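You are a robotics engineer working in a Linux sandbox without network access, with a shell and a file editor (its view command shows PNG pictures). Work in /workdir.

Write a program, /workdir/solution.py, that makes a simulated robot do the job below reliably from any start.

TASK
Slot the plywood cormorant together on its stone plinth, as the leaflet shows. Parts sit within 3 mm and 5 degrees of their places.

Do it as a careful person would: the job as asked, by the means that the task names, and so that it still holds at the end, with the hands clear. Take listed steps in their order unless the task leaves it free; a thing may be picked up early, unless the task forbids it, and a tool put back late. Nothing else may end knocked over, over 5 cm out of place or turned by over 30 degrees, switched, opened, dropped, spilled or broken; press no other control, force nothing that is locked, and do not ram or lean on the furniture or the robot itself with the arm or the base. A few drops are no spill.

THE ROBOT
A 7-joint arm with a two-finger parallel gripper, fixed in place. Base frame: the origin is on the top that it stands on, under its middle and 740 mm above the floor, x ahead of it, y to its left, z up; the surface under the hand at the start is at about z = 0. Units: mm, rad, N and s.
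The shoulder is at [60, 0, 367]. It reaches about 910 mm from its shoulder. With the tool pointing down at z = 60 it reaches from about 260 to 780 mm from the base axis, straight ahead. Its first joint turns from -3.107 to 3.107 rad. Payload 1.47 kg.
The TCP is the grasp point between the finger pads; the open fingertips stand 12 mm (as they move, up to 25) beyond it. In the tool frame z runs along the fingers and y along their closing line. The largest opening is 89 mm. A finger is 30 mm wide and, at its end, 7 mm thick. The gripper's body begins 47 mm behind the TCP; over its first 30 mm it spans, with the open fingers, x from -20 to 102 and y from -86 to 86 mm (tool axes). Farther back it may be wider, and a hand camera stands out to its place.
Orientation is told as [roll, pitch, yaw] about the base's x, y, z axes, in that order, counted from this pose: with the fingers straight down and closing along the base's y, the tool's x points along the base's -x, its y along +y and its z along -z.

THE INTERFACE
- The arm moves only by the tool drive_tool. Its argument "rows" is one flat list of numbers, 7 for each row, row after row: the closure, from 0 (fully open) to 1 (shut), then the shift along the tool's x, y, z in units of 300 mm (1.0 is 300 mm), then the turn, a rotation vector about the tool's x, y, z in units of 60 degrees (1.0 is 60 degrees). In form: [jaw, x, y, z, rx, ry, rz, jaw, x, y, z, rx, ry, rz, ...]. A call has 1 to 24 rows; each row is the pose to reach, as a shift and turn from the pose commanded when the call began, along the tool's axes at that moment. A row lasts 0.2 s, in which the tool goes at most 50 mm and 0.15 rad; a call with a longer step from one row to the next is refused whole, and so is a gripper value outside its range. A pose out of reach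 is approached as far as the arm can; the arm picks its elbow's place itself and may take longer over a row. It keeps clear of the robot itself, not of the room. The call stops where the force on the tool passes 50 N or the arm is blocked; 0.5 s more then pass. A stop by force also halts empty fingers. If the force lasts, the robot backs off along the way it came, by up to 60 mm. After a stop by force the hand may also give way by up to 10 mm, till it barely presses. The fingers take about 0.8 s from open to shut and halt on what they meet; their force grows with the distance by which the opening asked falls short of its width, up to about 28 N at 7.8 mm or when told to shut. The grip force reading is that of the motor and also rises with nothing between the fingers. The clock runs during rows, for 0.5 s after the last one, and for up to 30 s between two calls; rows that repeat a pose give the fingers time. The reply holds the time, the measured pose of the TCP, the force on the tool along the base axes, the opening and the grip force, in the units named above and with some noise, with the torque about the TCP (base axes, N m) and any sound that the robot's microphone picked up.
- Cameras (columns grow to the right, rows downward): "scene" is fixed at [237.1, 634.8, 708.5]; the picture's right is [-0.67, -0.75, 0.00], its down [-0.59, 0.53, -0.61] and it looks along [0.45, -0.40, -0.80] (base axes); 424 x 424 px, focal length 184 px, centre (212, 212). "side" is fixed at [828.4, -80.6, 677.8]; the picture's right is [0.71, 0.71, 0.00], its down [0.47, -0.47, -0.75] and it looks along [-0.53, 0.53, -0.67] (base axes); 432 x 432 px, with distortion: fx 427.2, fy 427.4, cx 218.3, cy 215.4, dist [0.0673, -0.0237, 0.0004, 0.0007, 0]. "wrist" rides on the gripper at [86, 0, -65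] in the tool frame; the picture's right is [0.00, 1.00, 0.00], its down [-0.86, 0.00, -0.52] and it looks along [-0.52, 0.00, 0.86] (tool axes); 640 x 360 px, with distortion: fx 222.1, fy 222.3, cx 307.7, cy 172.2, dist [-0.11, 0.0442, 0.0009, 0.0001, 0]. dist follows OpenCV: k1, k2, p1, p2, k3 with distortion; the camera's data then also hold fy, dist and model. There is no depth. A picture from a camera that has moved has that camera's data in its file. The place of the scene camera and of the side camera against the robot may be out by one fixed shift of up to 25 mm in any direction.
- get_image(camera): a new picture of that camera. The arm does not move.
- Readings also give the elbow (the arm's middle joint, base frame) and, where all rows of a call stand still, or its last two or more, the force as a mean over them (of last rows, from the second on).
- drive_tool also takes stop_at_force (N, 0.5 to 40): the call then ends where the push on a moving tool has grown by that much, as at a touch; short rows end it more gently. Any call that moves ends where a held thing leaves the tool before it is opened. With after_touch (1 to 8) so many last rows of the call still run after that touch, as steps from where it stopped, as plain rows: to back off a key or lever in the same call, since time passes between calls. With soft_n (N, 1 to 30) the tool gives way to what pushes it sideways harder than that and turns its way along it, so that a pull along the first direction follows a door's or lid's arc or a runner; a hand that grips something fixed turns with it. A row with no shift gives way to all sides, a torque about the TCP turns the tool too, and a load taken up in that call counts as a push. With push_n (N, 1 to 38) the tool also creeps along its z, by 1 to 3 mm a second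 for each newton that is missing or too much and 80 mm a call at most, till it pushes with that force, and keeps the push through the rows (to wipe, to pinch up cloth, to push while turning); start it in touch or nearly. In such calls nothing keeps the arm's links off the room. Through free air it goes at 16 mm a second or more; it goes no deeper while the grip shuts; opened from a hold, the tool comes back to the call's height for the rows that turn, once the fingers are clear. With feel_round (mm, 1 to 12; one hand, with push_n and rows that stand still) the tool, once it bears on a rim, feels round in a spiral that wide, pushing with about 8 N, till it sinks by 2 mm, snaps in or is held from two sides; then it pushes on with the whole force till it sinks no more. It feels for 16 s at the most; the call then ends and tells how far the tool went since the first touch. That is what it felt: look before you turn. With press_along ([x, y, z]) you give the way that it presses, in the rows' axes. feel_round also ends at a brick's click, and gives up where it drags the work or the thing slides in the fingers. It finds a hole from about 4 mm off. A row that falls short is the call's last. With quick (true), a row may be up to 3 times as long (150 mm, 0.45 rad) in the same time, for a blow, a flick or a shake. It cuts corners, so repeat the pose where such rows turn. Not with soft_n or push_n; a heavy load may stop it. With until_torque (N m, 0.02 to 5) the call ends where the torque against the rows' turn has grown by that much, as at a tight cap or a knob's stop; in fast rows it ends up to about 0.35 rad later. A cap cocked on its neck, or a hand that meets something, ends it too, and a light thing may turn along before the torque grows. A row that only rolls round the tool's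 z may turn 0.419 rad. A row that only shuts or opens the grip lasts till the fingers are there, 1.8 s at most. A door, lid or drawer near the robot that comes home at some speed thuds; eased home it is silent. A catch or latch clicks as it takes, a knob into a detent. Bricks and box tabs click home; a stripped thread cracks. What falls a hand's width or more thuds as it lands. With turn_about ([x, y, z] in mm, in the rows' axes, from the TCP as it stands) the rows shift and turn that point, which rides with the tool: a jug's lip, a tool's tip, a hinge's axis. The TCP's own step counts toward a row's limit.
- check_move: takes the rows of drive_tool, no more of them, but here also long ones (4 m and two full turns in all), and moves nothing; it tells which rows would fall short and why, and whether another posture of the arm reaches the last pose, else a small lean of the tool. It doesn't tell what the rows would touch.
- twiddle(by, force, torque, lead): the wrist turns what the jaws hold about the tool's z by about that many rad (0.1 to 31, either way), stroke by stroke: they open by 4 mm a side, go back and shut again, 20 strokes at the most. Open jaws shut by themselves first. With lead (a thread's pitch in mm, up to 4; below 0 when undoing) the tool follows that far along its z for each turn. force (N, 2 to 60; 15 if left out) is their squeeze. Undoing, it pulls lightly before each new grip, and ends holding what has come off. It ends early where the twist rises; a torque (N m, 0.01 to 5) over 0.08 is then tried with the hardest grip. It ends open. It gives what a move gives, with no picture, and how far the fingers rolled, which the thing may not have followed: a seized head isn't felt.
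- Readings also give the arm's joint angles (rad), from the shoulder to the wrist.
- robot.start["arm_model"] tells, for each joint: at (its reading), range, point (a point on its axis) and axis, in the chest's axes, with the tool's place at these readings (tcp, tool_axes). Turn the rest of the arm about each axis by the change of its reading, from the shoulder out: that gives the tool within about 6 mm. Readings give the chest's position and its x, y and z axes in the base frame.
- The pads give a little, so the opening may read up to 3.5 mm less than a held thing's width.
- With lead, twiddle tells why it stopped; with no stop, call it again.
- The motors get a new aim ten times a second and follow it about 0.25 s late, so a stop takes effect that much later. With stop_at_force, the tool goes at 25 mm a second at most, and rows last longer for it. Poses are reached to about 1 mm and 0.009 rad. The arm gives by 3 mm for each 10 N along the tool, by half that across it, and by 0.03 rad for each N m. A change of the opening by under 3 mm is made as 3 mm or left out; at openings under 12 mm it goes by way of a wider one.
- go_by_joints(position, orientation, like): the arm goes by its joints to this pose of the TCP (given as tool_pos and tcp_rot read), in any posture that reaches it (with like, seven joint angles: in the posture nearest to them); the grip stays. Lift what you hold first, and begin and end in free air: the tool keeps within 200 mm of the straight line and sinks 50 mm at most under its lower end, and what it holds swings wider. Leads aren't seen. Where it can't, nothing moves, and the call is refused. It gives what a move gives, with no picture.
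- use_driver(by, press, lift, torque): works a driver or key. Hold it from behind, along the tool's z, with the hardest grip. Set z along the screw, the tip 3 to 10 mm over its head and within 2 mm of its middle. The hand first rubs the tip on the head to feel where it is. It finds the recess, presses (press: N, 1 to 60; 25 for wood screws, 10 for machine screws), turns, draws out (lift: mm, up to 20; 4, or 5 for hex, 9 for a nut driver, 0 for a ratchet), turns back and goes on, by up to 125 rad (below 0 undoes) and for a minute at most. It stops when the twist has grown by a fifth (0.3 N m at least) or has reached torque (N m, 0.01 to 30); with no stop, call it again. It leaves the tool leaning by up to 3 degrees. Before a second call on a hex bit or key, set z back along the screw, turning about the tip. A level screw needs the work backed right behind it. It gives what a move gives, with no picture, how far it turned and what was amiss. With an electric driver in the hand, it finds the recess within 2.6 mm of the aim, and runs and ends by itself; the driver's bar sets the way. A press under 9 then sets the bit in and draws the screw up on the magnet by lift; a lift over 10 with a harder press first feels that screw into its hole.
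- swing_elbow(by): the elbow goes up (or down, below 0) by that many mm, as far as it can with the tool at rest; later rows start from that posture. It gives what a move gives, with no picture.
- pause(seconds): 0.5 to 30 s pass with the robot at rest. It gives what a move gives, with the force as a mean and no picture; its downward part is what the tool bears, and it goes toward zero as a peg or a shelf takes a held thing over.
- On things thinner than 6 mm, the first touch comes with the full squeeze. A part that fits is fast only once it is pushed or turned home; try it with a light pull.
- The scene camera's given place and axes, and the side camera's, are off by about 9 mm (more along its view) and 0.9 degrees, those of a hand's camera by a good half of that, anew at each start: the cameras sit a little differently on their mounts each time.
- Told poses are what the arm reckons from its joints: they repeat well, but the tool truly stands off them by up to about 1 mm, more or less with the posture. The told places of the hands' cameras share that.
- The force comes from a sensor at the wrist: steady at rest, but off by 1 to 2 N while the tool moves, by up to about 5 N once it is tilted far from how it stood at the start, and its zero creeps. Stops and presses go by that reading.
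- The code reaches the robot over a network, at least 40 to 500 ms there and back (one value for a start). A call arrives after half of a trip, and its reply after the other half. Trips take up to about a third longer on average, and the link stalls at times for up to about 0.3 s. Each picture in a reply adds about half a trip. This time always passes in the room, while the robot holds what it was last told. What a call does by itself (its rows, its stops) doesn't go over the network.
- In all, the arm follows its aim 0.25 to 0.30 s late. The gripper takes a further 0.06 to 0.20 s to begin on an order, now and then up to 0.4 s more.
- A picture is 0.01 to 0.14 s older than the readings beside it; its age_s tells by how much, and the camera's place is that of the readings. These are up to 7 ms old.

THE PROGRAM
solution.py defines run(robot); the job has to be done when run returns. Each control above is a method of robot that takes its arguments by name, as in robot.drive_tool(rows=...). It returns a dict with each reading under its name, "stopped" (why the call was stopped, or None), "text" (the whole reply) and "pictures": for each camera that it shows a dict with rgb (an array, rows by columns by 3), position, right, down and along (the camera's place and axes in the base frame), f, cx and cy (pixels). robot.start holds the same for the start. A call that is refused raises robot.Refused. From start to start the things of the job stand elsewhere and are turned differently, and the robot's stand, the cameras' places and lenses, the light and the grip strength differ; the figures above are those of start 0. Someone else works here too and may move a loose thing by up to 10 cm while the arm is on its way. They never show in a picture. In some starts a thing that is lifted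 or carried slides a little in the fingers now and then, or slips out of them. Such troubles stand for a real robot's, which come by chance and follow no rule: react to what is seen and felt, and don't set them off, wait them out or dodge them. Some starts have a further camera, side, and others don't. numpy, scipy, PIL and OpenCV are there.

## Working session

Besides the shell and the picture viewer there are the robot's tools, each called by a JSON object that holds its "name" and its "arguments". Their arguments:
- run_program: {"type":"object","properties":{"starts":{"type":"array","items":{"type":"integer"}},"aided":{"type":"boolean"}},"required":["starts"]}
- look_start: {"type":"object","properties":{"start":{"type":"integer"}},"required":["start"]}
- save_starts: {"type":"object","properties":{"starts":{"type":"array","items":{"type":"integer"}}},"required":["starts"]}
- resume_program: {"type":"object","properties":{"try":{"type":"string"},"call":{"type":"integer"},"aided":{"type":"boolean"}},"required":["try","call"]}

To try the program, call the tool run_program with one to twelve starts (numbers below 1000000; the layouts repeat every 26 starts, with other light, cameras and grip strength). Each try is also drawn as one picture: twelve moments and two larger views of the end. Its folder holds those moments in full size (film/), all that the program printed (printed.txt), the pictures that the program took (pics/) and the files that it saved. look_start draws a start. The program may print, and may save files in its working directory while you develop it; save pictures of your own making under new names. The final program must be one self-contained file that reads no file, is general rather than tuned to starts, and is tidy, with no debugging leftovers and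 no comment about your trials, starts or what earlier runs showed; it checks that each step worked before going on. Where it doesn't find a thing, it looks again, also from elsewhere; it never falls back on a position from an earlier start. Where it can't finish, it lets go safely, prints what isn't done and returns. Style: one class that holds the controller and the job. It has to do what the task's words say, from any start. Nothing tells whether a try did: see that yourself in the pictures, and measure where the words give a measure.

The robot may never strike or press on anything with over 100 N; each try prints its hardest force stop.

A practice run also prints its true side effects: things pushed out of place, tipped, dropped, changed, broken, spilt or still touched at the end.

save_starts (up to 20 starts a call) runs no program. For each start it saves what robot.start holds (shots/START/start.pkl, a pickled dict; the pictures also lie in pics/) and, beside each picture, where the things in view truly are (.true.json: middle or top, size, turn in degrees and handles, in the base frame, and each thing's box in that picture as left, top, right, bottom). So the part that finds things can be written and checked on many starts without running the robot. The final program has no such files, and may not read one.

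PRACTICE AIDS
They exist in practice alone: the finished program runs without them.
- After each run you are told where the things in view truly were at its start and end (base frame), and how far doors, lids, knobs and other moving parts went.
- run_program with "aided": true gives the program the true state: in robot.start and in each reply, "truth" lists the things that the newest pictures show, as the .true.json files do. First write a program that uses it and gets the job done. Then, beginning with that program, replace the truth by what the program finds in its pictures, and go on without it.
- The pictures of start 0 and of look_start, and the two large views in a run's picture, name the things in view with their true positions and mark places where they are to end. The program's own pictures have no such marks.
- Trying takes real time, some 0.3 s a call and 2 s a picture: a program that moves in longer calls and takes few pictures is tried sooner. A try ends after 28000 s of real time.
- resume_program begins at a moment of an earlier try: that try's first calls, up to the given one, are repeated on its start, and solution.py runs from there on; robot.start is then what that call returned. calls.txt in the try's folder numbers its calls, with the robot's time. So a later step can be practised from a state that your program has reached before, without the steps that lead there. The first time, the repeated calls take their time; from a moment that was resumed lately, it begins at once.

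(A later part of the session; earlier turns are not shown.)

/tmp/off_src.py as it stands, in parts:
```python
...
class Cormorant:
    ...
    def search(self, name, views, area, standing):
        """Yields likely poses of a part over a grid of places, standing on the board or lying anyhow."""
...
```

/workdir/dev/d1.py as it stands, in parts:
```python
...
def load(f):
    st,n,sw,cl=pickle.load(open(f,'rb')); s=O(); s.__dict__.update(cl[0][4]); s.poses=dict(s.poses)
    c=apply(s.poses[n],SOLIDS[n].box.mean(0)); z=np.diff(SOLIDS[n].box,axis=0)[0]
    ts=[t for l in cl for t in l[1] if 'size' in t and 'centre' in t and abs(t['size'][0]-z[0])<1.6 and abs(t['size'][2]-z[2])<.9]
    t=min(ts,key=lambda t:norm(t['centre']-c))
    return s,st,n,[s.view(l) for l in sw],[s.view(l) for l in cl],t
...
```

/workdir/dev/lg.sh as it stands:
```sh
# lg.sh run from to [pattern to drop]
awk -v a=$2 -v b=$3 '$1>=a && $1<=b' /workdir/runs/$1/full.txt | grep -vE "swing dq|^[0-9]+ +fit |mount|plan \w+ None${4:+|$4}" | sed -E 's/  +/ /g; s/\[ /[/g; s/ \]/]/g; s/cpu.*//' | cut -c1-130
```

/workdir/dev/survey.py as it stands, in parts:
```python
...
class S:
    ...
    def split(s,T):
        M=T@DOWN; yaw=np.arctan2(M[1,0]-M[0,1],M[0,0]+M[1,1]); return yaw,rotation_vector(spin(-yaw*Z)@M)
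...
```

{"name": "run_program", "arguments": {"starts": [3,5,8,11,12,14,15,18,21,22,23,24], "aided": true}}

```text
start 3: the program ran to its end; ended at 2057 s after 800 calls; force stops 0; side effects: none; picture: runs/019_start3/film.png
truly, at the start (base frame, mm): cormorant body section middle [235.0, 265.0, 95.0], turned -180.0 degrees; plywood rib middle [525.0, 490.0, 31.0], turned 180.0 degrees; plywood rib middle [525.0, 415.0, 37.0], turned 180.0 degrees; plywood rib middle [630.0, 415.0, 40.0], turned 180.0 degrees; plywood rib middle [525.0, 340.0, 38.0], turned 180.0 degrees; plywood rib middle [630.0, 490.0, 33.0], turned -180.0 degrees; tail fan middle [630.0, 340.0, 38.0], turned 180.0 degrees; plywood wing middle [98.0, 415.0, 58.0], turned 180.0 degrees; plywood wing middle [88.0, 340.0, 58.0], turned 180.0 degrees; plywood wave middle [90.0, 490.0, 30.0], turned -180.0 degrees; cormorant leaflet middle [372.0, 26.0, 133.0], turned -170.0 degrees; sculpture board middle [330.0, 380.0, 12.0], turned 180.0 degrees
truly, at the end (base frame, mm): cormorant body section middle [325.0, 410.0, 107.0], turned 180.0 degrees; plywood rib middle [392.0, 410.0, 104.0], turned -90.0 degrees; plywood rib middle [365.0, 410.0, 104.0], turned 90.0 degrees; plywood rib middle [338.0, 410.0, 104.0], turned -90.0 degrees; plywood rib middle [311.0, 410.0, 104.0], turned -90.0 degrees; plywood rib middle [284.0, 410.0, 104.0], turned -87.0 degrees; tail fan middle [422.0, 410.0, 112.0], turned 90.0 degrees; plywood wing middle [348.0, 428.0, 142.0], turned 180.0 degrees; plywood wing middle [348.0, 392.0, 142.0], turned 180.0 degrees; plywood wave middle [330.0, 452.0, 50.0], turned 180.0 degrees; stone plinth middle [330.0, 416.0, 27.0], turned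 180.0 degrees; sculpture board middle [330.0, 380.0, 12.0], turned 180.0 degrees; cormorant leaflet middle [372.0, 26.0, 133.0], turned -170.0 degrees
The cormorant is complete.
!wave part slipped out of fingers !orange part slipped out of fingers edge>board103 edge>board90 edge>board90 edge>board90 edge>board90 edge>board90 edge>board90 edge>rack30 !tail part slipped out of fingers edge>rack0 !fingers missed tail part edge>board90 edge>rack70 face>board72 !sculpture is not where it was
t 2056.8 pics 160 real 3805 cpu 1156 jams 4

start 5: the program ran to its end; ended at 755 s after 397 calls; force stops 0; side effects: none; picture: runs/019_start5/film.png
truly, at the start (base frame, mm): cormorant body section middle [315.0, 414.0, 95.0], turned 90.0 degrees; plywood rib middle [540.0, 125.0, 31.0], turned 90.0 degrees; plywood rib middle [465.0, 125.0, 37.0], turned 90.0 degrees; plywood rib middle [465.0, 20.0, 40.0], turned 90.0 degrees; plywood rib middle [390.0, 125.0, 38.0], turned 90.0 degrees; plywood rib middle [540.0, 20.0, 33.0], turned 90.0 degrees; tail fan middle [390.0, 20.0, 38.0], turned 90.0 degrees; plywood wing middle [465.0, 552.0, 58.0], turned 90.0 degrees; plywood wing middle [390.0, 562.0, 58.0], turned 90.0 degrees; plywood wave middle [540.0, 560.0, 30.0], turned 90.0 degrees; stone plinth middle [467.0, 320.0, 27.0], turned 90.0 degrees; sculpture board middle [430.0, 320.0, 12.0], turned 90.0 degrees; cormorant leaflet middle [147.0, 379.0, 133.0], turned 86.0 degrees
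truly, at the end (base frame, mm): cormorant body section middle [460.0, 325.0, 107.0], turned 90.0 degrees; plywood rib middle [460.0, 258.0, 104.0], turned -180.0 degrees; plywood rib middle [460.0, 285.0, 104.0], turned 1.0 degrees; plywood rib middle [460.0, 312.0, 104.0], turned -179.0 degrees; plywood rib middle [460.0, 339.0, 104.0], turned 1.0 degrees; plywood rib middle [460.0, 366.0, 104.0], turned 0.0 degrees; tail fan middle [460.0, 228.0, 112.0], turned 180.0 degrees; plywood wing middle [442.0, 302.0, 142.0], turned 90.0 degrees; plywood wing middle [478.0, 303.0, 142.0], turned 90.0 degrees; plywood wave middle [502.0, 320.0, 50.0], turned 90.0 degrees; stone plinth middle [467.0, 320.0, 27.0], turned 90.0 degrees; sculpture board middle [430.0, 320.0, 12.0], turned 90.0 degrees; cormorant leaflet middle [147.0, 379.0, 133.0], turned 86.0 degrees
The cormorant is complete.
!tail part does not go in
t 754.5 pics 70 real 1377 cpu 100 jams 10

start 8: the program ran to its end; ended at 657 s after 350 calls; force stops 0; side effects: none; picture: runs/019_start8/film.png
truly, at the start (base frame, mm): cormorant body section middle [265.0, 414.0, 95.0], turned 90.0 degrees; plywood rib middle [490.0, 125.0, 31.0], turned 90.0 degrees; plywood rib middle [415.0, 125.0, 37.0], turned 90.0 degrees; plywood rib middle [415.0, 20.0, 40.0], turned 90.0 degrees; plywood rib middle [340.0, 125.0, 38.0], turned 90.0 degrees; plywood rib middle [490.0, 20.0, 33.0], turned 90.0 degrees; tail fan middle [340.0, 20.0, 38.0], turned 90.0 degrees; plywood wing middle [415.0, 552.0, 58.0], turned 90.0 degrees; plywood wing middle [340.0, 562.0, 58.0], turned 90.0 degrees; plywood wave middle [490.0, 560.0, 30.0], turned 90.0 degrees
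truly, at the end (base frame, mm): cormorant body section middle [410.0, 325.0, 107.0], turned 90.0 degrees; plywood rib middle [410.0, 259.0, 104.0], turned 0.0 degrees; plywood rib middle [410.0, 286.0, 104.0], turned 180.0 degrees; plywood rib middle [410.0, 313.0, 104.0], turned 180.0 degrees; plywood rib middle [410.0, 340.0, 104.0], turned 0.0 degrees; plywood rib middle [410.0, 366.0, 104.0], turned 0.0 degrees; tail fan middle [410.0, 229.0, 112.0], turned 179.0 degrees; plywood wing middle [428.0, 302.0, 142.0], turned 90.0 degrees; plywood wing middle [392.0, 302.0, 142.0], turned 90.0 degrees; plywood wave middle [452.0, 320.0, 50.0], turned 90.0 degrees; stone plinth middle [416.0, 320.0, 27.0], turned 90.0 degrees; sculpture board middle [380.0, 320.0, 12.0], turned 90.0 degrees; cormorant leaflet middle [73.0, 364.0, 133.0], turned 107.0 degrees
The cormorant is complete.

t 657.1 pics 61 real 1196 cpu 89 jams 9

start 11: the program ran to its end; ended at 591 s after 298 calls; force stops 0; side effects: none; picture: runs/019_start11/film.png
truly, at the start (base frame, mm): cormorant body section middle [285.0, 215.0, 95.0], turned -180.0 degrees; plywood rib middle [575.0, 440.0, 31.0], turned 180.0 degrees; plywood rib middle [575.0, 365.0, 37.0], turned 180.0 degrees; plywood rib middle [680.0, 365.0, 40.0], turned 180.0 degrees; plywood rib middle [575.0, 290.0, 38.0], turned 180.0 degrees; plywood rib middle [680.0, 440.0, 33.0], turned -180.0 degrees; tail fan middle [680.0, 290.0, 38.0], turned 180.0 degrees; plywood wing middle [148.0, 365.0, 58.0], turned 180.0 degrees; plywood wing middle [138.0, 290.0, 58.0], turned 180.0 degrees; plywood wave middle [140.0, 440.0, 30.0], turned -180.0 degrees; stone plinth middle [380.0, 366.0, 27.0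], turned 180.0 degrees; sculpture board middle [380.0, 330.0, 12.0], turned 180.0 degrees
truly, at the end (base frame, mm): cormorant body section middle [375.0, 360.0, 107.0], turned -180.0 degrees; plywood rib middle [442.0, 360.0, 104.0], turned 91.0 degrees; plywood rib middle [414.0, 360.0, 104.0], turned -90.0 degrees; plywood rib middle [387.0, 360.0, 104.0], turned -90.0 degrees; plywood rib middle [360.0, 360.0, 104.0], turned 90.0 degrees; plywood rib middle [334.0, 360.0, 104.0], turned -90.0 degrees; tail fan middle [472.0, 360.0, 112.0], turned -90.0 degrees; plywood wing middle [397.0, 378.0, 142.0], turned -180.0 degrees; plywood wing middle [397.0, 342.0, 142.0], turned -180.0 degrees; plywood wave middle [380.0, 402.0, 50.0], turned 180.0 degrees; stone plinth middle [380.0, 367.0, 27.0], turned -180.0 degrees; sculpture board middle [380.0, 330.0, 12.0], turned 180.0 degrees
The cormorant is complete.

t 591.4 pics 61 real 1044 cpu 87 jams 1

start 12: the program ran to its end; ended at 588 s after 307 calls; force stops 0; side effects: none; picture: runs/019_start12/film.png
truly, at the start (base frame, mm): cormorant body section middle [265.0, 464.0, 95.0], turned 90.0 degrees; plywood rib middle [490.0, 175.0, 31.0], turned 90.0 degrees; plywood rib middle [415.0, 175.0, 37.0], turned 90.0 degrees; plywood rib middle [415.0, 70.0, 40.0], turned 90.0 degrees; plywood rib middle [340.0, 175.0, 38.0], turned 90.0 degrees; plywood rib middle [490.0, 70.0, 33.0], turned 90.0 degrees; tail fan middle [340.0, 70.0, 38.0], turned 90.0 degrees; plywood wing middle [415.0, 602.0, 58.0], turned 90.0 degrees; plywood wing middle [340.0, 612.0, 58.0], turned 90.0 degrees; plywood wave middle [490.0, 610.0, 30.0], turned 90.0 degrees; cormorant leaflet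 middle [21.0, 455.0, 133.0], turned 86.0 degrees; sculpture board middle [380.0, 370.0, 12.0], turned 90.0 degrees; stone plinth middle [417.0, 370.0, 27.0], turned 90.0 degrees
truly, at the end (base frame, mm): cormorant body section middle [410.0, 374.0, 107.0], turned 90.0 degrees; plywood rib middle [410.0, 308.0, 104.0], turned -179.0 degrees; plywood rib middle [410.0, 335.0, 104.0], turned -2.0 degrees; plywood rib middle [410.0, 362.0, 104.0], turned 178.0 degrees; plywood rib middle [410.0, 389.0, 104.0], turned 178.0 degrees; plywood rib middle [410.0, 416.0, 104.0], turned 177.0 degrees; tail fan middle [410.0, 278.0, 112.0], turned -1.0 degrees; plywood wing middle [428.0, 351.0, 142.0], turned 90.0 degrees; plywood wing middle [392.0, 352.0, 142.0], turned 90.0 degrees; plywood wave middle [452.0, 370.0, 50.0], turned 90.0 degrees; stone plinth middle [417.0, 370.0, 27.0], turned 90.0 degrees; sculpture board middle [380.0, 370.0, 12.0], turned 90.0 degrees
The cormorant is complete.

t 588.0 pics 61 real 1038 cpu 93 jams 1

start 14: the program ran to its end; ended at 1095 s after 484 calls; force stops 0; side effects: none; picture: runs/019_start14/film.png
truly, at the start (base frame, mm): cormorant body section middle [285.0, 215.0, 95.0], turned -180.0 degrees; plywood rib middle [575.0, 440.0, 31.0], turned 180.0 degrees; plywood rib middle [575.0, 365.0, 37.0], turned 180.0 degrees; plywood rib middle [680.0, 365.0, 40.0], turned 180.0 degrees; plywood rib middle [575.0, 290.0, 38.0], turned 180.0 degrees; plywood rib middle [680.0, 440.0, 33.0], turned -180.0 degrees; tail fan middle [680.0, 290.0, 38.0], turned 180.0 degrees; plywood wing middle [148.0, 365.0, 58.0], turned 180.0 degrees; plywood wing middle [138.0, 290.0, 58.0], turned 180.0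 degrees; plywood wave middle [140.0, 440.0, 30.0], turned -180.0 degrees; cormorant leaflet middle [427.0, -6.0, 133.0], turned -164.0 degrees; sculpture board middle [380.0, 330.0, 12.0], turned 180.0 degrees; stone plinth middle [380.0, 366.0, 27.0], turned 180.0 degrees
truly, at the end (base frame, mm): cormorant body section middle [375.0, 360.0, 107.0], turned 180.0 degrees; plywood rib middle [442.0, 360.0, 104.0], turned -90.0 degrees; plywood rib middle [415.0, 360.0, 104.0], turned -91.0 degrees; plywood rib middle [388.0, 360.0, 104.0], turned 89.0 degrees; plywood rib middle [361.0, 360.0, 104.0], turned 89.0 degrees; plywood rib middle [334.0, 360.0, 104.0], turned -90.0 degrees; tail fan middle [472.0, 360.0, 112.0], turned 90.0 degrees; plywood wing middle [398.0, 342.0, 142.0], turned 180.0 degrees; plywood wing middle [398.0, 378.0, 142.0], turned -180.0 degrees; plywood wave middle [380.0, 402.0, 50.0], turned -180.0 degrees; stone plinth middle [380.0, 367.0, 27.0], turned 180.0 degrees; sculpture board middle [380.0, 330.0, 12.0], turned 180.0 degrees; cormorant leaflet middle [427.0, -6.0, 133.0], turned -164.0 degrees
The cormorant is complete.
!wave part does not sit in its plac !yellow part does not go in
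t 1094.8 pics 85 real 1746 cpu 131 jams 17

start 15: the program ran to its end; ended at 1658 s after 602 calls; force stops 0; side effects: none; picture: runs/019_start15/film.png
truly, at the start (base frame, mm): cormorant body section middle [354.0, -50.0, 95.0], turned 135.0 degrees; plywood rib middle [718.0, -95.0, 31.0], turned 135.0 degrees; plywood rib middle [665.0, -148.0, 37.0], turned 135.0 degrees; plywood rib middle [739.0, -222.0, 40.0], turned 135.0 degrees; plywood rib middle [612.0, -201.0, 38.0], turned 135.0 degrees; plywood rib middle [792.0, -169.0, 33.0], turned 135.0 degrees; tail fan middle [686.0, -275.0, 38.0], turned 135.0 degrees; plywood wing middle [363.0, 154.0, 58.0], turned 135.0 degrees; plywood wing middle [303.0, 108.0, 58.0], turned 135.0 degrees; plywood wave middle [410.0, 212.0, 30.0], turned 135.0 degrees; cormorant leaflet middle [282.0, -235.0, 133.0], turned 136.0 degrees; stone plinth middle [528.0, -9.0, 27.0], turned 135.0 degrees; sculpture board middle [502.0, -35.0, 12.0], turned 135.0 degrees
truly, at the end (base frame, mm): cormorant body section middle [496.0, 14.0, 108.0], turned 135.0 degrees; plywood rib middle [379.0, -160.0, 3.0], turned -119.0 degrees; plywood rib middle [521.0, -12.0, 125.0], turned 45.0 degrees; plywood rib middle [504.0, 5.0, 111.0], turned 45.0 degrees; plywood rib middle [488.0, 22.0, 98.0], turned 45.0 degrees; plywood rib middle [471.0, 38.0, 85.0], turned 45.0 degrees; tail fan middle [686.0, -275.0, 38.0], turned 135.0 degrees; plywood wing middle [362.0, 155.0, 58.0], turned 135.0 degrees; plywood wing middle [303.0, 108.0, 58.0], turned 135.0 degrees; plywood wave middle [553.0, 16.0, 50.0], turned 135.0 degrees; stone plinth middle [528.0, -9.0, 27.0], turned 135.0 degrees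; sculpture board middle [502.0, -35.0, 12.0], turned 135.0 degrees; cormorant leaflet middle [282.0, -235.0, 133.0], turned 136.0 degrees
truly, parts that move: etching press drive gear turns from 0 (shut) to 360 (open) degrees: 0 at the start, 0 to 0 on the way, 0 at the end
Not done: body, white, yellow, orange, red, brown, tail, wing1, wing2.
!brown part does not sit in its pla !brown part slipped out of fingers !body part is not where it seemed t !body part is not where it seemed t !body part is not where it seemed t !body part is not where it seemed t !body part is not where it seemed t !body part is not where it seemed t !body part is not where it seemed t !body part is not where it seemed t !body part is not where it seemed t !body part is not where it seemed t !body part is not where it seemed t !body part is not where it seemed t !body part is not where it seemed t !body part is not where it seemed t
t 1658.2 pics 180 real 3297 cpu 1217 jams 10

start 18: the program ran to its end; ended at 675 s after 295 calls; force stops 0; side effects: none; picture: runs/019_start18/film.png
truly, at the start (base frame, mm): cormorant body section middle [315.0, 414.0, 95.0], turned 90.0 degrees; plywood rib middle [540.0, 125.0, 31.0], turned 90.0 degrees; plywood rib middle [465.0, 125.0, 37.0], turned 90.0 degrees; plywood rib middle [465.0, 20.0, 40.0], turned 90.0 degrees; plywood rib middle [390.0, 125.0, 38.0], turned 90.0 degrees; plywood rib middle [540.0, 20.0, 33.0], turned 90.0 degrees; tail fan middle [390.0, 20.0, 38.0], turned 90.0 degrees; plywood wing middle [465.0, 552.0, 58.0], turned 90.0 degrees; plywood wing middle [390.0, 562.0, 58.0], turned 90.0 degrees; plywood wave middle [540.0, 560.0, 30.0], turned 90.0 degrees; stone plinth middle [467.0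, 320.0, 27.0], turned 90.0 degrees; sculpture board middle [430.0, 320.0, 12.0], turned 90.0 degrees; cormorant leaflet middle [143.0, 356.0, 133.0], turned 88.0 degrees
truly, at the end (base frame, mm): cormorant body section middle [460.0, 324.0, 107.0], turned 90.0 degrees; plywood rib middle [460.0, 258.0, 104.0], turned 180.0 degrees; plywood rib middle [460.0, 285.0, 104.0], turned 0.0 degrees; plywood rib middle [460.0, 312.0, 104.0], turned -180.0 degrees; plywood rib middle [460.0, 339.0, 104.0], turned 0.0 degrees; plywood rib middle [460.0, 366.0, 104.0], turned 178.0 degrees; tail fan middle [460.0, 228.0, 112.0], turned 0.0 degrees; plywood wing middle [442.0, 302.0, 142.0], turned 90.0 degrees; plywood wing middle [478.0, 302.0, 142.0], turned 90.0 degrees; plywood wave middle [502.0, 320.0, 50.0], turned 90.0 degrees; stone plinth middle [467.0, 320.0, 27.0], turned 90.0 degrees; sculpture board middle [430.0, 320.0, 12.0], turned 90.0 degrees; cormorant leaflet middle [143.0, 356.0, 133.0], turned 88.0 degrees
The cormorant is complete.

t 675.0 pics 61 real 1103 cpu 102 jams 0

start 21: the program ran to its end; ended at 635 s after 334 calls; force stops 0; side effects: none; picture: runs/019_start21/film.png
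truly, at the start (base frame, mm): cormorant body section middle [265.0, 414.0, 95.0], turned 90.0 degrees; plywood rib middle [490.0, 125.0, 31.0], turned 90.0 degrees; plywood rib middle [415.0, 125.0, 37.0], turned 90.0 degrees; plywood rib middle [415.0, 20.0, 40.0], turned 90.0 degrees; plywood rib middle [340.0, 125.0, 38.0], turned 90.0 degrees; plywood rib middle [490.0, 20.0, 33.0], turned 90.0 degrees; tail fan middle [340.0, 20.0, 38.0], turned 90.0 degrees; plywood wing middle [415.0, 552.0, 58.0], turned 90.0 degrees; plywood wing middle [340.0, 562.0, 58.0], turned 90.0 degrees; plywood wave middle [490.0, 560.0, 30.0], turned 90.0 degrees; stone plinth middle [417.0, 320.0, 27.0], turned 90.0 degrees; sculpture board middle [380.0, 320.0, 12.0], turned 90.0 degrees; cormorant leaflet middle [94.0, 365.0, 133.0], turned 97.0 degrees
truly, at the end (base frame, mm): cormorant body section middle [410.0, 325.0, 107.0], turned 90.0 degrees; plywood rib middle [410.0, 259.0, 104.0], turned 0.0 degrees; plywood rib middle [410.0, 286.0, 104.0], turned -179.0 degrees; plywood rib middle [410.0, 313.0, 104.0], turned -179.0 degrees; plywood rib middle [410.0, 340.0, 104.0], turned 1.0 degrees; plywood rib middle [410.0, 366.0, 104.0], turned -179.0 degrees; tail fan middle [411.0, 228.0, 112.0], turned -180.0 degrees; plywood wing middle [392.0, 302.0, 142.0], turned 91.0 degrees; plywood wing middle [428.0, 303.0, 142.0], turned 91.0 degrees; plywood wave middle [452.0, 320.0, 50.0], turned 90.0 degrees; stone plinth middle [417.0, 320.0, 27.0], turned 90.0 degrees; sculpture board middle [380.0, 320.0, 12.0], turned 90.0 degrees; cormorant leaflet middle [94.0, 365.0, 133.0], turned 97.0 degrees
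The cormorant is complete.

t 635.1 pics 61 real 1138 cpu 87 jams 7

start 22: the program ran to its end; ended at 1717 s after 737 calls; force stops 0; side effects: none; picture: runs/019_start22/film.png
truly, at the start (base frame, mm): cormorant body section middle [354.0, -50.0, 95.0], turned 135.0 degrees; plywood rib middle [718.0, -95.0, 31.0], turned 135.0 degrees; plywood rib middle [665.0, -148.0, 37.0], turned 135.0 degrees; plywood rib middle [739.0, -222.0, 40.0], turned 135.0 degrees; plywood rib middle [612.0, -201.0, 38.0], turned 135.0 degrees; plywood rib middle [792.0, -169.0, 33.0], turned 135.0 degrees; tail fan middle [686.0, -275.0, 38.0], turned 135.0 degrees; plywood wing middle [363.0, 154.0, 58.0], turned 135.0 degrees; plywood wing middle [303.0, 108.0, 58.0], turned 135.0 degrees; plywood wave middle [410.0, 212.0, 30.0], turned 135.0 degrees; cormorant leaflet middle [299.0, -227.0, 133.0], turned 134.0 degrees; stone plinth middle [528.0, -9.0, 27.0], turned 135.0 degrees; sculpture board middle [502.0, -35.0, 12.0], turned 135.0 degrees
truly, at the end (base frame, mm): cormorant body section middle [520.0, -10.0, 107.0], turned 135.0 degrees; plywood rib middle [567.0, -58.0, 104.0], turned 44.0 degrees; plywood rib middle [548.0, -39.0, 104.0], turned 44.0 degrees; plywood rib middle [529.0, -19.0, 104.0], turned -136.0 degrees; plywood rib middle [510.0, 0.0, 104.0], turned -135.0 degrees; plywood rib middle [491.0, 19.0, 104.0], turned 45.0 degrees; tail fan middle [588.0, -79.0, 112.0], turned 45.0 degrees; plywood wing middle [523.0, -39.0, 142.0], turned 135.0 degrees; plywood wing middle [549.0, -14.0, 142.0], turned 135.0 degrees; plywood wave middle [553.0, 16.0, 50.0], turned 135.0 degrees; stone plinth middle [528.0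, -9.0, 27.0], turned 135.0 degrees; sculpture board middle [502.0, -35.0, 12.0], turned 135.0 degrees; cormorant leaflet middle [299.0, -227.0, 133.0], turned 134.0 degrees
The cormorant is complete.
!yellow part slipped out of fingers !yellow part slipped out of fingers !yellow part slipped out of fingers !yellow part slipped out of fingers edge>board90 !yellow part slipped out of fingers edge>board90 !yellow part slipped out of fingers edge>board90 edge>rack30 !yellow part slipped out of fingers edge>rack30 !yellow part slipped out of fingers edge>board90 edge>rack30 !yellow part slipped out of fingers edge>rack0
t 1716.8 pics 158 real 3046 cpu 609 jams 8

start 23: the program ran to its end; ended at 746 s after 332 calls; force stops 0; side effects: none; picture: runs/019_start23/film.png
truly, at the start (base frame, mm): cormorant body section middle [235.0, 265.0, 95.0], turned -180.0 degrees; plywood rib middle [525.0, 490.0, 31.0], turned 180.0 degrees; plywood rib middle [525.0, 415.0, 37.0], turned 180.0 degrees; plywood rib middle [630.0, 415.0, 40.0], turned 180.0 degrees; plywood rib middle [525.0, 340.0, 38.0], turned 180.0 degrees; plywood rib middle [630.0, 490.0, 33.0], turned -180.0 degrees; tail fan middle [630.0, 340.0, 38.0], turned 180.0 degrees; plywood wing middle [98.0, 415.0, 58.0], turned 180.0 degrees; plywood wing middle [88.0, 340.0, 58.0], turned 180.0 degrees; plywood wave middle [90.0, 490.0, 30.0], turned -180.0 degrees; stone plinth middle [330.0, 416.0, 27.0], turned 180.0 degrees; sculpture board middle [330.0, 380.0, 12.0], turned 180.0 degrees
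truly, at the end (base frame, mm): cormorant body section middle [326.0, 410.0, 107.0], turned 180.0 degrees; plywood rib middle [392.0, 410.0, 104.0], turned 90.0 degrees; plywood rib middle [365.0, 410.0, 104.0], turned 91.0 degrees; plywood rib middle [338.0, 410.0, 104.0], turned -89.0 degrees; plywood rib middle [311.0, 410.0, 104.0], turned -89.0 degrees; plywood rib middle [284.0, 410.0, 104.0], turned -90.0 degrees; tail fan middle [422.0, 410.0, 112.0], turned -90.0 degrees; plywood wing middle [348.0, 392.0, 142.0], turned 180.0 degrees; plywood wing middle [348.0, 428.0, 142.0], turned 180.0 degrees; plywood wave middle [330.0, 452.0, 50.0], turned -180.0 degrees; stone plinth middle [330.0, 416.0, 27.0], turned 180.0 degrees; sculpture board middle [330.0, 380.0, 12.0], turned 180.0 degrees
The cormorant is complete.
!body part slipped out of fingers
t 745.6 pics 69 real 1225 cpu 132 jams 0

start 24: the program ran to its end; ended at 2435 s after 1201 calls; force stops 0; side effects: none; picture: runs/019_start24/film.png
truly, at the start (base frame, mm): cormorant body section middle [354.0, -50.0, 95.0], turned 135.0 degrees; plywood rib middle [718.0, -95.0, 31.0], turned 135.0 degrees; plywood rib middle [665.0, -148.0, 37.0], turned 135.0 degrees; plywood rib middle [739.0, -222.0, 40.0], turned 135.0 degrees; plywood rib middle [612.0, -201.0, 38.0], turned 135.0 degrees; plywood rib middle [792.0, -169.0, 33.0], turned 135.0 degrees; tail fan middle [686.0, -275.0, 38.0], turned 135.0 degrees; plywood wing middle [363.0, 154.0, 58.0], turned 135.0 degrees; plywood wing middle [303.0, 108.0, 58.0], turned 135.0 degrees; plywood wave middle [410.0, 212.0, 30.0], turned 135.0 degrees; stone plinth middle [528.0, -9.0, 27.0], turned 135.0 degrees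; sculpture board middle [502.0, -35.0, 12.0], turned 135.0 degrees; cormorant leaflet middle [296.0, -272.0, 133.0], turned 139.0 degrees
truly, at the end (base frame, mm): cormorant body section middle [518.0, -12.0, 107.0], turned 135.0 degrees; plywood rib middle [565.0, -58.0, 104.0], turned 45.0 degrees; plywood rib middle [546.0, -39.0, 104.0], turned -134.0 degrees; plywood rib middle [527.0, -20.0, 104.0], turned 46.0 degrees; plywood rib middle [508.0, -1.0, 104.0], turned 46.0 degrees; plywood rib middle [489.0, 18.0, 104.0], turned -135.0 degrees; tail fan middle [587.0, -79.0, 112.0], turned -135.0 degrees; plywood wing middle [521.0, -40.0, 142.0], turned 135.0 degrees; plywood wing middle [546.0, -15.0, 142.0], turned 135.0 degrees; plywood wave middle [552.0, 14.0, 50.0], turned 135.0 degrees; stone plinth middle [526.0, -11.0, 27.0], turned 135.0 degrees; sculpture board middle [502.0, -36.0, 12.0], turned 135.0 degrees; cormorant leaflet middle [296.0, -272.0, 133.0], turned 139.0 degrees
The cormorant is complete.
!white part does not go in !white part does not go in edge>board90 !body part slipped out of fingers edge>rack3 edge>board90 !white part slipped out of fingers edge>board90 edge>rack30 edge>rack60 edge>rack60 edge>rack0 edge>rack60 !sculpture is not where it was !white part is not where it seemed  !brown part does not go in
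t 2434.7 pics 179 real 4056 cpu 653 jams 73
```

```bash
cd /workdir; bash dev/lg.sh 019_start15 0 800 | head -90
```

```text
76 located wave [-0.2 0.7 0.] tilt 0 est tilt 0 lean 0 [239.9 -108.9 13.4]
76 plan wave cost 0.2 rise 0.0 [-0. 0. 44.7 0. -0. 0.] 
94 picked wave 6.0 [-0.1 0.6 -0.2] tilt 0
105 peck 0.4 rise 0.0 at [0. 0.] [-0.4 1.1 -0.4] tilt 0
114 INSPECT wave True [-0. 0.1 0.] tilt 0
119 located body [-0.5 0.6 -0.2] tilt 0 est tilt 0 lean 0 [98.8 116.5 75.7]
119 plan body cost 0.0 rise 0.0 [5. 0. 102.7 0. -0. 0.] 
135 picked body 6.0 [-0.5 1.1 0.5] tilt 0
148 peck 0.2 rise 0.0 at [-0. 0.] [-0.3 0.5 -0.3] tilt 0
158 INSPECT body True [-0.5 0.6 -0.2] tilt 0
164 located white [0.3 -0.4 -0.5] tilt 0 est tilt 0 lean 0 [-299.9 -108.5 21.4]
164 plan white cost 7.1 rise 0.0 [28.8 -0. 41.4 25.1 0. 178.2] 
178 picked white 6.0 [-0.3 0.3 0.1] tilt 1
200 peck 0.2 rise 0.0 at [-0. 0.] [0.5 -0.4 -0.2] tilt 0
213 INSPECT white True [-0.8 0.1 -0.1] tilt 0
219 located yellow [0.5 -0.3 0.] tilt 0 est tilt 0 lean 0 [-195.8 41.3 24.3]
219 plan yellow cost 6.0 rise 18.1 [-0. 0. 61.7 0. -0. 0.] 
232 picked yellow 6.0 [0.8 0.3 0.2] tilt 0
248 peck 17.7 rise 18.1 at [0. 0.] [0.8 -0.8 0.2] tilt 0
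260 INSPECT yellow True [-0.5 -0.7 -0.1] tilt 0
267 located orange [0.1 0.2 0.] tilt 0 est tilt 0 lean 0 [-300.9 -33.8 25.9]
267 plan orange cost 4.9 rise 14.3 [-0. 0. 65.7 0. -0. 0.] 
284 picked orange 6.0 [-0.6 0.8 -0.4] tilt 0
303 peck 14.0 rise 14.3 at [-0. 0.] [0.1 -1.2 -0.] tilt 0
313 INSPECT orange True [-0.5 -0.5 -0.] tilt 0
320 located red [0.1 0.2 0.] tilt 0 est tilt 0 lean 0 [-196.1 -33.9 22.4]
320 plan red cost 5.2 rise 15.6 [-0. 0. 59.7 0. -0. 0.] 
338 picked red 6.0 [0.7 0.3 0.2] tilt 0
356 peck 23.1 rise 15.6 at [0. 0.] [1.2 -0.9 -0.1] tilt 1
369 peck 14.8 rise 15.6 at [0. 1.2] [0.9 -1. 0.2] tilt 1
378 INSPECT red True [-0.4 -0.7 -0.1] tilt 0
385 located brown [-0. -0.9 -0.6] tilt 0 est tilt 4 lean 2 [-195.2 -108.1 19.8]
385 plan brown cost 6.0 rise 12.6 [-3.4 -0. 51.5 -12.6 -0. 179.6] 
404 picked brown 6.0 [-0.6 -0.4 -0.7] tilt 0
423 peck 15.3 rise 12.6 at [0. 0.] [1. -0.4 -0.4] tilt 4
437 peck 15.5 rise 12.6 at [0. -1.2] [0.8 -0.2 -0.7] tilt 4
450 peck 15.8 rise 12.6 at [0. 1.2] [0.4 -0.4 -0.9] tilt 4
462 peck 29.5 rise 12.6 at [0. 2.4] [0.5 -1.3 -0.6] tilt 4
473 peck 21.7 rise 12.6 at [-0.4 -2.4] [0.3 -0.9 -0.8] tilt 3
484 peck 35.2 rise 12.6 at [-1.2 0.] [0.3 -0.6 -0.3] tilt 4
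491 peck 35.9 rise 12.6 at [1. -2.4] [1.1 -0.8 -1.1] tilt 4
500 peck 38.0 rise 12.6 at [-0.2 3.4] [0.7 -1. -0.2] tilt 4
508 peck 36.3 rise 12.6 at [0. 0.] [0.5 -1.2 -0.4] tilt 3
532 INSPECT brown False [-0.3 46.5 36.] tilt 34
532 SETBACK the brown part does not sit in its place
549 located brown [1. -1.3 0.4] tilt 34 est tilt 34 lean 33 [-16. -29.2 129.7]
549 plan brown cost 9.2 rise 9.7 [-10. 0. 53.6 0. -24. 0.] 
584 picked brown 6.0 [2.1 -0.6 -3.3] tilt 31
590 stopped stopped in row 17: the held thing left the tool; the commanded pose is now the m
594 SETBACK the brown part slipped out of the fingers
597 survey
660 SETBACK the body part is not where it seemed to be
660 survey
734 SETBACK the body part is not where it seemed to be
734 survey
```

```bash
cd /workdir && bash dev/lg.sh 019_start24 0 1250 | head -130
```

```text
75 located wave [0.1 -0.4 0.] tilt 0 est tilt 0 lean 0 [239.8 -108.6 13.4]
75 plan wave cost 0.2 rise 0.0 [-0. 0. 44.7 0. -0. 0.] 
86 picked wave 5.9 [0. -0.5 0.3] tilt 0
99 peck 0.2 rise 0.0 at [0. 0.] [-0.4 -0.6 -0.2] tilt 1
108 INSPECT wave True [-0. 0.1 0.] tilt 0
113 located body [-0.9 0.9 -0.2] tilt 0 est tilt 0 lean 0 [98.8 116.5 75.7]
113 plan body cost 0.0 rise 0.0 [5. 0. 102.7 0. -0. 0.] 
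127 picked body 5.9 [-1.6 2.2 -9.9] tilt 0
141 peck 9.8 rise 0.0 at [0. 0.] [-0.9 1. -10.] tilt 0
148 peck 24.5 rise 0.0 at [-0. 1.2] [-1.1 1.1 -9.7] tilt 1
156 peck 24.0 rise 0.0 at [0. 0.] [-1.1 1.7 -9.2] tilt 0
165 INSPECT body True [-0.5 0.6 -0.2] tilt 0
171 located white [0.3 -0.1 -0.5] tilt 0 est tilt 0 lean 0 [-300.2 -108.6 21.4]
171 plan white cost 7.2 rise 0.0 [28.8 -0. 41.4 25.1 0. 178.2] 
185 picked white 5.9 [0.6 1. 0.5] tilt 0
203 peck 24.4 rise 0.0 at [0. 0.] [-1.1 -0.2 -4.4] tilt 8
212 peck 24.1 rise 0.0 at [0. -1.2] [-1. 0. -4.2] tilt 8
223 peck 24.3 rise 0.0 at [0. 1.2] [-1.3 0.2 -4.1] tilt 8
231 peck 46.0 rise 0.0 at [0. 2.4] [-1.8 0.5 -4.1] tilt 7
239 peck 34.9 rise 0.0 at [-0.4 -2.4] [-0.9 0.5 -3.8] tilt 7
250 peck 24.1 rise 0.0 at [1.2 0.] [-1.4 -0.3 -4.2] tilt 7
260 peck 24.1 rise 0.0 at [1.2 -1.2] [-1.8 0.2 -4.2] tilt 7
269 peck 23.9 rise 0.0 at [1.2 1.2] [-1.4 -0.4 -4.] tilt 7
272 SETBACK the white part does not go in
274 plan white cost 0.5 rise 0.0 [29.7 -0. 41.4 25.1 0. 178.2] 
293 peck 5.1 rise 0.0 at [0. 0.] [-1.6 -0.9 -3.4] tilt 7
323 located white [-0.6 0.3 -0.5] tilt 0 est tilt 0 lean 0 [238.2 -107.7 21.4]
323 plan white cost 6.0 rise 0.0 [-28.8 0. 41.4 -0. -16. -0.] 
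366 picked white 5.9 [-0.5 -0.5 0.6] tilt 1
383 peck 23.6 rise 0.0 at [0. -0.] [0.8 -1. -3.6] tilt 8
392 peck 23.2 rise 0.0 at [-0. 1.2] [0.6 -0.5 -3.3] tilt 7
404 peck 15.8 rise 0.0 at [0. -1.2] [0.5 -0.6 -3.9] tilt 8
417 peck 21.2 rise 0.0 at [-0. -2.4] [0.5 -1. -4.2] tilt 8
425 peck 43.5 rise 0.0 at [-0. 2.4] [0.7 -1.2 -3.6] tilt 7
432 peck 43.9 rise 0.0 at [-0. 3.4] [0.4 -1.5 -3.] tilt 7
439 peck 43.5 rise 0.0 at [-1.2 -0.] [0.8 -0.8 -3.4] tilt 8
447 peck 43.2 rise 0.0 at [1.2 -1.2] [0.1 -0.9 -3.3] tilt 7
454 SETBACK the white part does not go in
454 survey
514 located body [0.2 0.8 1.2] tilt 108 est tilt 107 lean 69 [20.5 43.5 29.2]
514 plan body cost 16.8 rise 2.7 [72.2 -25.1 119.7 88.4 -101.9 64.9] 
514 plan body cost 17.8 rise 0.0 [0. -16.1 11.8 59.3 -83. 83.] 
514 plan body cost 17.0 rise 0.0 [0. -16.8 10.3 69.3 69.3 -69.3] 
514 plan body cost 24.1 rise 10.1 [95. -18.9 148.4 84.6 -93.3 63.5] 
514 plan body cost 20.3 rise 0.0 [95.8 -19.8 147.9 47.8 42.1 -79.5] 
514 plan body cost 24.1 rise 10.1 [95. -18.9 148.4 84.6 -93.3 63.5] 
514 TRANSFER body edge>board90 tilts 10 25 open 83 exit [0. 0. 45.]
556 picked body 72.2 [1.3 0.8 1.3] tilt 107
578 stopped stopped in row 4: the held thing left the tool; the commanded pose is now the me
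580 SETBACK the body part slipped out of the fingers
582 survey
645 located body [-0.4 0.6 1.8] tilt 77 est tilt 77 lean 73 [-6.1 -27.9 47.3]
645 plan body cost 6.1 rise 0.0 [71.2 -23.6 124.9 40.1 21.6 -81.4] 
645 TRANSFER body edge>rack3 tilts 41 41 open 32 exit [0. 0. 45.]
681 picked body 20.3 [-1.9 0. 0.4] tilt 77
705 peck 0.7 rise 0.0 at [-0. -0.] [1. 0. -0.1] tilt 3
722 located body [0.6 -0.4 -0.1] tilt 0 est tilt 0 lean 0 [87.4 116.4 75.7]
722 plan body cost 0.1 rise 0.0 [5. 0. 102.7 0. -0. 0.] 
746 picked body 5.9 [0.7 0.1 -10.] tilt 0
759 peck 10.0 rise 0.0 at [0. 0.] [1.2 1.2 -10.1] tilt 0
767 peck 9.7 rise 0.0 at [0. 1.2] [0.7 0.8 -9.8] tilt 1
778 peck 10.1 rise 0.0 at [-0. -1.2] [0.9 1.3 -10.3] tilt 1
787 peck 25.4 rise 0.0 at [1.8 -0.] [1.6 1. -9.5] tilt 1
796 peck 9.9 rise 0.0 at [0. 1.2] [0.8 1.2 -10.1] tilt 1
805 INSPECT body True [0.2 -0.1 -0.2] tilt 0
819 located white [0.6 0.5 -0.1] tilt 90 est tilt 88 lean 88 [51.5 81.3 3.5]
819 plan white cost 25.8 rise 1.1 [-0.5 -19.2 19.2 81.5 -45.4 45.4] 
819 plan white cost 23.2 rise 4.5 [8.9 -21.5 29.4 56.3 7.3 70.3] 
819 plan white cost 25.8 rise 1.1 [-0.5 -19.2 19.2 81.5 -45.4 45.4] 
819 TRANSFER white edge>board90 tilts 2 0 open 58 exit [0. 0. 45.]
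853 picked white 45.6 [-0.2 0.5 -0.2] tilt 90
853 stopped stopped in row 4: the held thing left the tool; the commanded pose is now the me
855 SETBACK the white part slipped out of the fingers
858 survey
906 located white [-0.7 -0.7 -0.1] tilt 90 est tilt 89 lean 89 [61.8 50.5 3.7]
906 plan white cost 26.2 rise 1.2 [-3.1 19.4 25. -81.5 45.4 45.4] 
906 plan white cost 27.2 rise 1.2 [-3.1 19.4 25. -81.5 45.4 45.4] 
906 plan white cost 20.7 rise 1.1 [-0.1 19.2 20.2 -76.6 56.3 56.3] 
906 plan white cost 23.2 rise 4.3 [-8.9 21.5 29.4 7.8 -59.9 -95.5] 
906 plan white cost 20.7 rise 1.1 [-0.1 19.2 20.2 -76.6 56.3 56.3] 
906 TRANSFER white edge>board90 tilts 1 0 open 58 exit [0. 0. 45.]
952 picked white 45.6 [-1.2 -0.3 -0.7] tilt 90
969 peck 1.9 rise 1.1 at [0. 0.] [1.7 -0.9 -2.7] tilt 91
983 located white [0.4 -1.1 -0.9] tilt 90 est tilt 91 lean 89 [-3.4 76.2 4.]
983 plan white cost 20.0 rise 4.3 [-8.9 21.5 29.4 7.8 -59.9 -95.5] 
983 TRANSFER white edge>rack30 tilts 57 36 open 57 exit [0. 0. 45.]
1011 picked white 45.6 [-0.3 -0.5 -1.6] tilt 90
1029 peck 10.6 rise 4.3 at [-0. 0.] [-1.2 -1.2 -0.5] tilt 30
1037 peck 10.8 rise 4.3 at [1. -0.] [-1.4 -1.6 -0.7] tilt 31
1044 peck 10.8 rise 4.3 at [-1. 0.] [-1. -0.8 -0.6] tilt 31
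1052 peck 11.0 rise 4.3 at [-2. 0.] [-2.1 -0.8 -0.2] tilt 31
1059 peck 10.2 rise 4.3 at [2. 0.] [-2. -1.3 -0.7] tilt 32
1066 peck 10.9 rise 4.3 at [-2.8 0.] [-2. -0.4 -0.] tilt 32
1074 peck 10.1 rise 4.3 at [2.8 0.] [-1.7 -1. -0.1] tilt 32
1081 peck 10.7 rise 4.3 at [0.5 0.] [-1.6 -1.6 -0.8] tilt 32
1107 located white [0.7 -0.9 -0.2] tilt 90 est tilt 91 lean 89 [239.3 -144.5 3.9]
1107 plan white cost 19.0 rise 1.2 [7.7 22.4 24.3 -69.6 16.2 -57.7] 
1107 TRANSFER white edge>rack60 tilts 50 40 open 58 exit [0. 0. 45.]
1147 picked white 45.6 [1.9 -0.4 -0.9] tilt 90
1162 peck 9.8 rise 1.2 at [-0. 0.] [-0.4 -0.9 1.7] tilt 62
1168 peck 9.5 rise 1.2 at [0.9 -0.] [0. -1.5 1.5] tilt 62
1174 peck 9.7 rise 1.2 at [-0.9 -0.] [0.6 -0.5 2.1] tilt 62
1182 peck 9.5 rise 1.2 at [-1.8 0.] [0.9 -1.2 1.9] tilt 62
1189 peck 8.9 rise 1.2 at [1.8 0.] [0.3 -1.2 2.3] tilt 63
1197 peck 9.3 rise 1.2 at [-2.6 0.] [1. -1.2 2.3] tilt 63
1205 peck 8.4 rise 1.2 at [2.6 0.] [1.1 -1.1 2.] tilt 63
1212 peck 9.3 rise 1.2 at [0.5 0.] [0. -0.5 2.] tilt 63
1242 located white [-0.1 0.5 1.9] tilt 102 est tilt 102 lean 63 [236.2 -152.9 1.6]
1242 plan white cost 16.4 rise 2.7 [-17.3 -21.6 23.7 -38.4 -85.1 95.2] 
1242 TRANSFER white edge>rack60 tilts 38 38 open 55 exit [0. 0. 45.]
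```

```bash
cd /workdir && cat > dev/pk.py <<'E'
import sys,glob,re
for d in sorted(glob.glob(f'/workdir/runs/{sys.argv[1]}_*')):
    L=open(d+'/full.txt').read().split('\n'); cur=[]; name=''; tr=False
    def flush(end):
        global cur
        if len(cur)>1 and not tr: print(d[-7:],name,'|',' ; '.join(cur),'|',end)
        cur=[]
    for l in L:
        l=re.sub(r'\s+',' ',l).replace('[ ','[').replace(' ]',']'); w=l.split()
        if len(w)<2: continue
        if w[1]=='located': tr=False
        if w[1]=='TRANSFER': tr=True
        if w[1]=='picked': name=w[2]+' t'+w[0]
        if w[1]=='peck':
            m=re.search(r'at (\[.*?\]) (.*)',l); cur.append(w[2]+m[1]+(m[2] if not cur else ''))
        if w[1] in('INSPECT','SETBACK'): flush(' '.join(w[1:4]))
E
python dev/pk.py 019
```

```text
start11 body t131 | 14.8[0. -0.][-1.2 -0.7 0.] tilt 1 ; 0.2[0. 1.2] | INSPECT body True
start12 wing1 t485 | 12.8[0. 0.][0.8 0.1 0.1] tilt 1 ; 0.2[0. -1.2] | INSPECT wing1 True
start14 wave t96 | 9.4[-0. -0.][0.2 -1.1 0.6] tilt 0 ; 3.2[-0. 1.2] | INSPECT wave False
start14 wave t223 | 9.6[0. 0.][-0.8 -0.9 -0.6] tilt 0 ; 0.9[0. 1.2] | INSPECT wave True
start14 body t281 | 18.0[0. 0.][-1. -0.6 -0.1] tilt 0 ; 14.7[0. 1.2] ; 17.9[0. -1.2] ; 17.5[1.8 0.] ; 0.7[-1.8 -0.] | INSPECT body True
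start14 yellow t439 | 23.9[0. -0.][1.2 -0.8 0.1] tilt 0 ; 23.9[0. 1.2] ; 23.9[0. -1.2] ; 24.3[-0. -2.4] ; 25.4[0. 2.4] ; 50.0[-0. -3.4] ; 25.5[0. 3.4] ; 23.7[-0.4 -0.6] | SETBACK the yellow
start14 yellow t632 | 0.2[0. 0.][-0.9 -1.1 -0.2] tilt 0 ; 18.1[0. 0.] | INSPECT yellow True
start14 orange t700 | 25.8[-0. 0.][1.2 -0.1 0.1] tilt 1 ; 14.1[0. 1.2] | INSPECT orange True
start14 red t779 | 35.7[0. 0.][0. -0.8 -12.7] tilt 1 ; 16.2[0. -1.2] | INSPECT red True
start14 tail t911 | 17.5[0. 0.][1. -0.8 -4.] tilt 1 ; 2.5[0. 1.2] | INSPECT tail True
start15 red t338 | 23.1[0. 0.][1.2 -0.9 -0.1] tilt 1 ; 14.8[0. 1.2] | INSPECT red True
start15 brown t404 | 15.3[0. 0.][1. -0.4 -0.4] tilt 4 ; 15.5[0. -1.2] ; 15.8[0. 1.2] ; 29.5[0. 2.4] ; 21.7[-0.4 -2.4] ; 35.2[-1.2 0.] ; 35.9[1. -2.4] ; 38.0[-0.2 3.4] ; 36.3[0. 0.] | INSPECT brown False
start21 tail t436 | 15.1[-0. 0.][-1. -1.9 1.] tilt 0 ; 15.3[-0. 1.2] ; 10.0[-0. -1.2] ; 25.9[0. -2.4] ; 13.2[0.4 2.4] ; 15.3[1.2 0.] ; 26.5[0.6 -3.4] ; 0.2[-1. 0.] | INSPECT tail True
start22 yellow t1378 | 10.7[0. -0.][-0.3 0.9 0.4] tilt 1 ; 10.8[-0.9 -0.] ; 0.1[0.9 -0.] ; 18.2[0. 0.] | INSPECT yellow True
start24 body t127 | 9.8[0. 0.][-0.9 1. -10.] tilt 0 ; 24.5[-0. 1.2] ; 24.0[0. 0.] | INSPECT body True
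start24 white t185 | 24.4[0. 0.][-1.1 -0.2 -4.4] tilt 8 ; 24.1[0. -1.2] ; 24.3[0. 1.2] ; 46.0[0. 2.4] ; 34.9[-0.4 -2.4] ; 24.1[1.2 0.] ; 24.1[1.2 -1.2] ; 23.9[1.2 1.2] | SETBACK the white
start24 white t366 | 5.1[0. 0.][-1.6 -0.9 -3.4] tilt 7 ; 23.6[0. -0.] ; 23.2[-0. 1.2] ; 15.8[0. -1.2] ; 21.2[-0. -2.4] ; 43.5[-0. 2.4] ; 43.9[-0. 3.4] ; 43.5[-1.2 -0.] ; 43.2[1.2 -1.2] | SETBACK the white
start24 body t746 | 0.7[-0. -0.][1. 0. -0.1] tilt 3 ; 10.0[0. 0.] ; 9.7[0. 1.2] ; 10.1[-0. -1.2] ; 25.4[1.8 -0.] ; 9.9[0. 1.2] | INSPECT body True
start24 white t1631 | 1.9[0. 0.][1.7 -0.9 -2.7] tilt 91 ; 10.6[-0. 0.] ; 10.8[1. -0.] ; 10.8[-1. 0.] ; 11.0[-2. 0.] ; 10.2[2. 0.] ; 10.9[-2.8 0.] ; 10.1[2.8 0.] ; 10.7[0.5 0.] ; 9.8[-0. 0.] ; 9.5[0.9 -0.] ; 9.7[-0.9 -0.] ; 9.5[-1.8 0.] ; 8.9[1.8 0.] ; 9.3[-2.6 0.] ; 8.4[2.6 0.] ; 9.3[0.5 0.] ; 6.1[0. 0.] ; 16.9[-1. 0.] ; 16.6[0. 0.] ; 11.0[0. -0.] ; 11.4[0.9 -0.] ; 11.4[-0.9 0.] ; 11.2[-1.8 0.] ; 11.3[1.8 0.] ; 11.3[-2.6 0.] ; 11.2[2.6 -0.] ; 10.9[0.5 0.] ; 9.6[0. 0.] ; 9.5[0.9 0.] ; 9.1[-0.9 0.] ; 9.4[-1.8 0.] ; 9.5[1.8 0.] ; 9.5[-2.6 0.] ; 9.4[2.6 0.] ; 1.5[0.5 0.] | SETBACK the sculpture
start24 white t1631 | 14.0[-0. 0.][3. -0.5 -2.5] tilt 4 ; 12.3[-0. -1.2] ; 11.8[-0. 1.2] ; 11.4[-0. 2.4] ; 11.4[-0. -2.4] ; 11.6[-0. 3.4] ; 11.3[-0. -3.4] ; 0.6[-0. -0.6] | SETBACK the white
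start24 brown t2075 | 16.2[0. 0.][-0.9 1.6 -0.3] tilt 6 ; 17.6[0. -1.2] ; 16.5[0. 1.2] ; 15.8[0. 2.4] ; 35.5[0. -2.4] ; 35.3[0. -3.4] ; 16.8[1.2 -0.] ; 16.2[-1.2 0.] | SETBACK the brown
start24 brown t2245 | 0.7[0. 0.][0.9 0.1 -0.2] tilt 6 ; 12.7[0. 0.] | INSPECT brown True
_start3 yellow t413 | 23.7[0. 0.][1.5 0.6 0.3] tilt 0 ; 18.8[0. 1.2] | INSPECT yellow True
_start3 orange t1241 | 16.5[0. 0.][1. -0.3 0.6] tilt 105 ; 0.4[0. 0.] ; 0.7[-0. 0.] ; 0.1[-0. -0.] ; 0.3[0. -0.] ; 0.4[0. -0.] ; 10.8[0. -0.] ; -0.4[-0. 0.] ; 14.2[-0. 0.] | INSPECT orange True
_start3 tail t1760 | 1.1[-0. 0.][3. -1.8 -0.6] tilt 91 ; 6.3[0. 0.] ; 0.5[0. 0.] ; -0.3[0. 0.] | INSPECT tail True
_start3 wing1 t1943 | 16.6[0. 0.][-1.6 0.4 -1.8] tilt 10 ; 15.4[0. 1.2] ; 4.1[0. -1.2] ; 1.1[0. -0.] | INSPECT wing1 True
_start3 wing2 t2003 | 14.7[0. 0.][0.1 1.4 -0.9] tilt 1 ; 1.0[-0. -1.2] | INSPECT wing2 True
_start5 red t344 | 45.6[0. 0.][2.1 -2.1 0.4] tilt 1 ; 45.5[1.6 1.2] ; 14.9[-1.6 -1.2] | INSPECT red True
_start5 tail t464 | 13.7[0. 0.][2.3 -1.3 0.3] tilt 0 ; 14.6[0. -1.2] ; 12.3[0. 1.2] ; 11.8[0. 2.4] ; 15.1[0. -2.4] ; 11.6[0. 3.4] ; 15.9[0. -3.4] ; 13.9[0. -0.6] | SETBACK the tail
_start5 tail t620 | 0.0[0. 0.][-0.2 -0.6 0.] tilt 0 ; -0.3[0. -0.] | INSPECT tail True
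_start8 white t175 | 18.9[0. 0.][-2.8 0.6 -0.] tilt 1 ; 39.1[0. -1.2] ; 18.7[-1.7 0.] ; 0.1[1.7 0.] | INSPECT white True
_start8 brown t413 | 16.2[0. 0.][-1.2 1.5 0.8] tilt 1 ; 16.5[0. -1.2] ; 15.7[0. 1.2] ; 15.5[0. 2.4] ; 34.5[0. -2.4] ; 34.7[0. -3.4] ; 12.7[1.2 0.] | INSPECT brown True
```

```bash
cd /workdir && python - <<'E'
import pickle,cv2,numpy as np
ims=[]
for run in ('019_start24','019_start15','019_start8'):
    L=pickle.load(open(f'runs/{run}/log.pkl','rb'))
    for i,l in enumerate(L):
        if l[0]=='held_white' and len(ims)<9: print(run,i,l[2]['t']); ims.append((run,l[3]['rgb'][...,::-1]))
sel=[ims[0][1],ims[3][1]]+[[i for r,i in ims if r==k][0] for k in ('019_start15','019_start8') if any(r==k for r,i in ims)]
while len(sel)<4: sel.append(sel[-1])
cv2.imwrite('tmp/a.png',np.vstack([np.hstack(sel[:2]),np.hstack(sel[2:4])]))
E
```

```text
019_start24 23 192.7
019_start24 24 271.7
019_start24 25 283.0
019_start24 32 374.2
019_start24 33 448.4
019_start24 71 960.0
019_start24 75 1023.5
019_start24 82 1155.0
019_start24 89 1285.4
```

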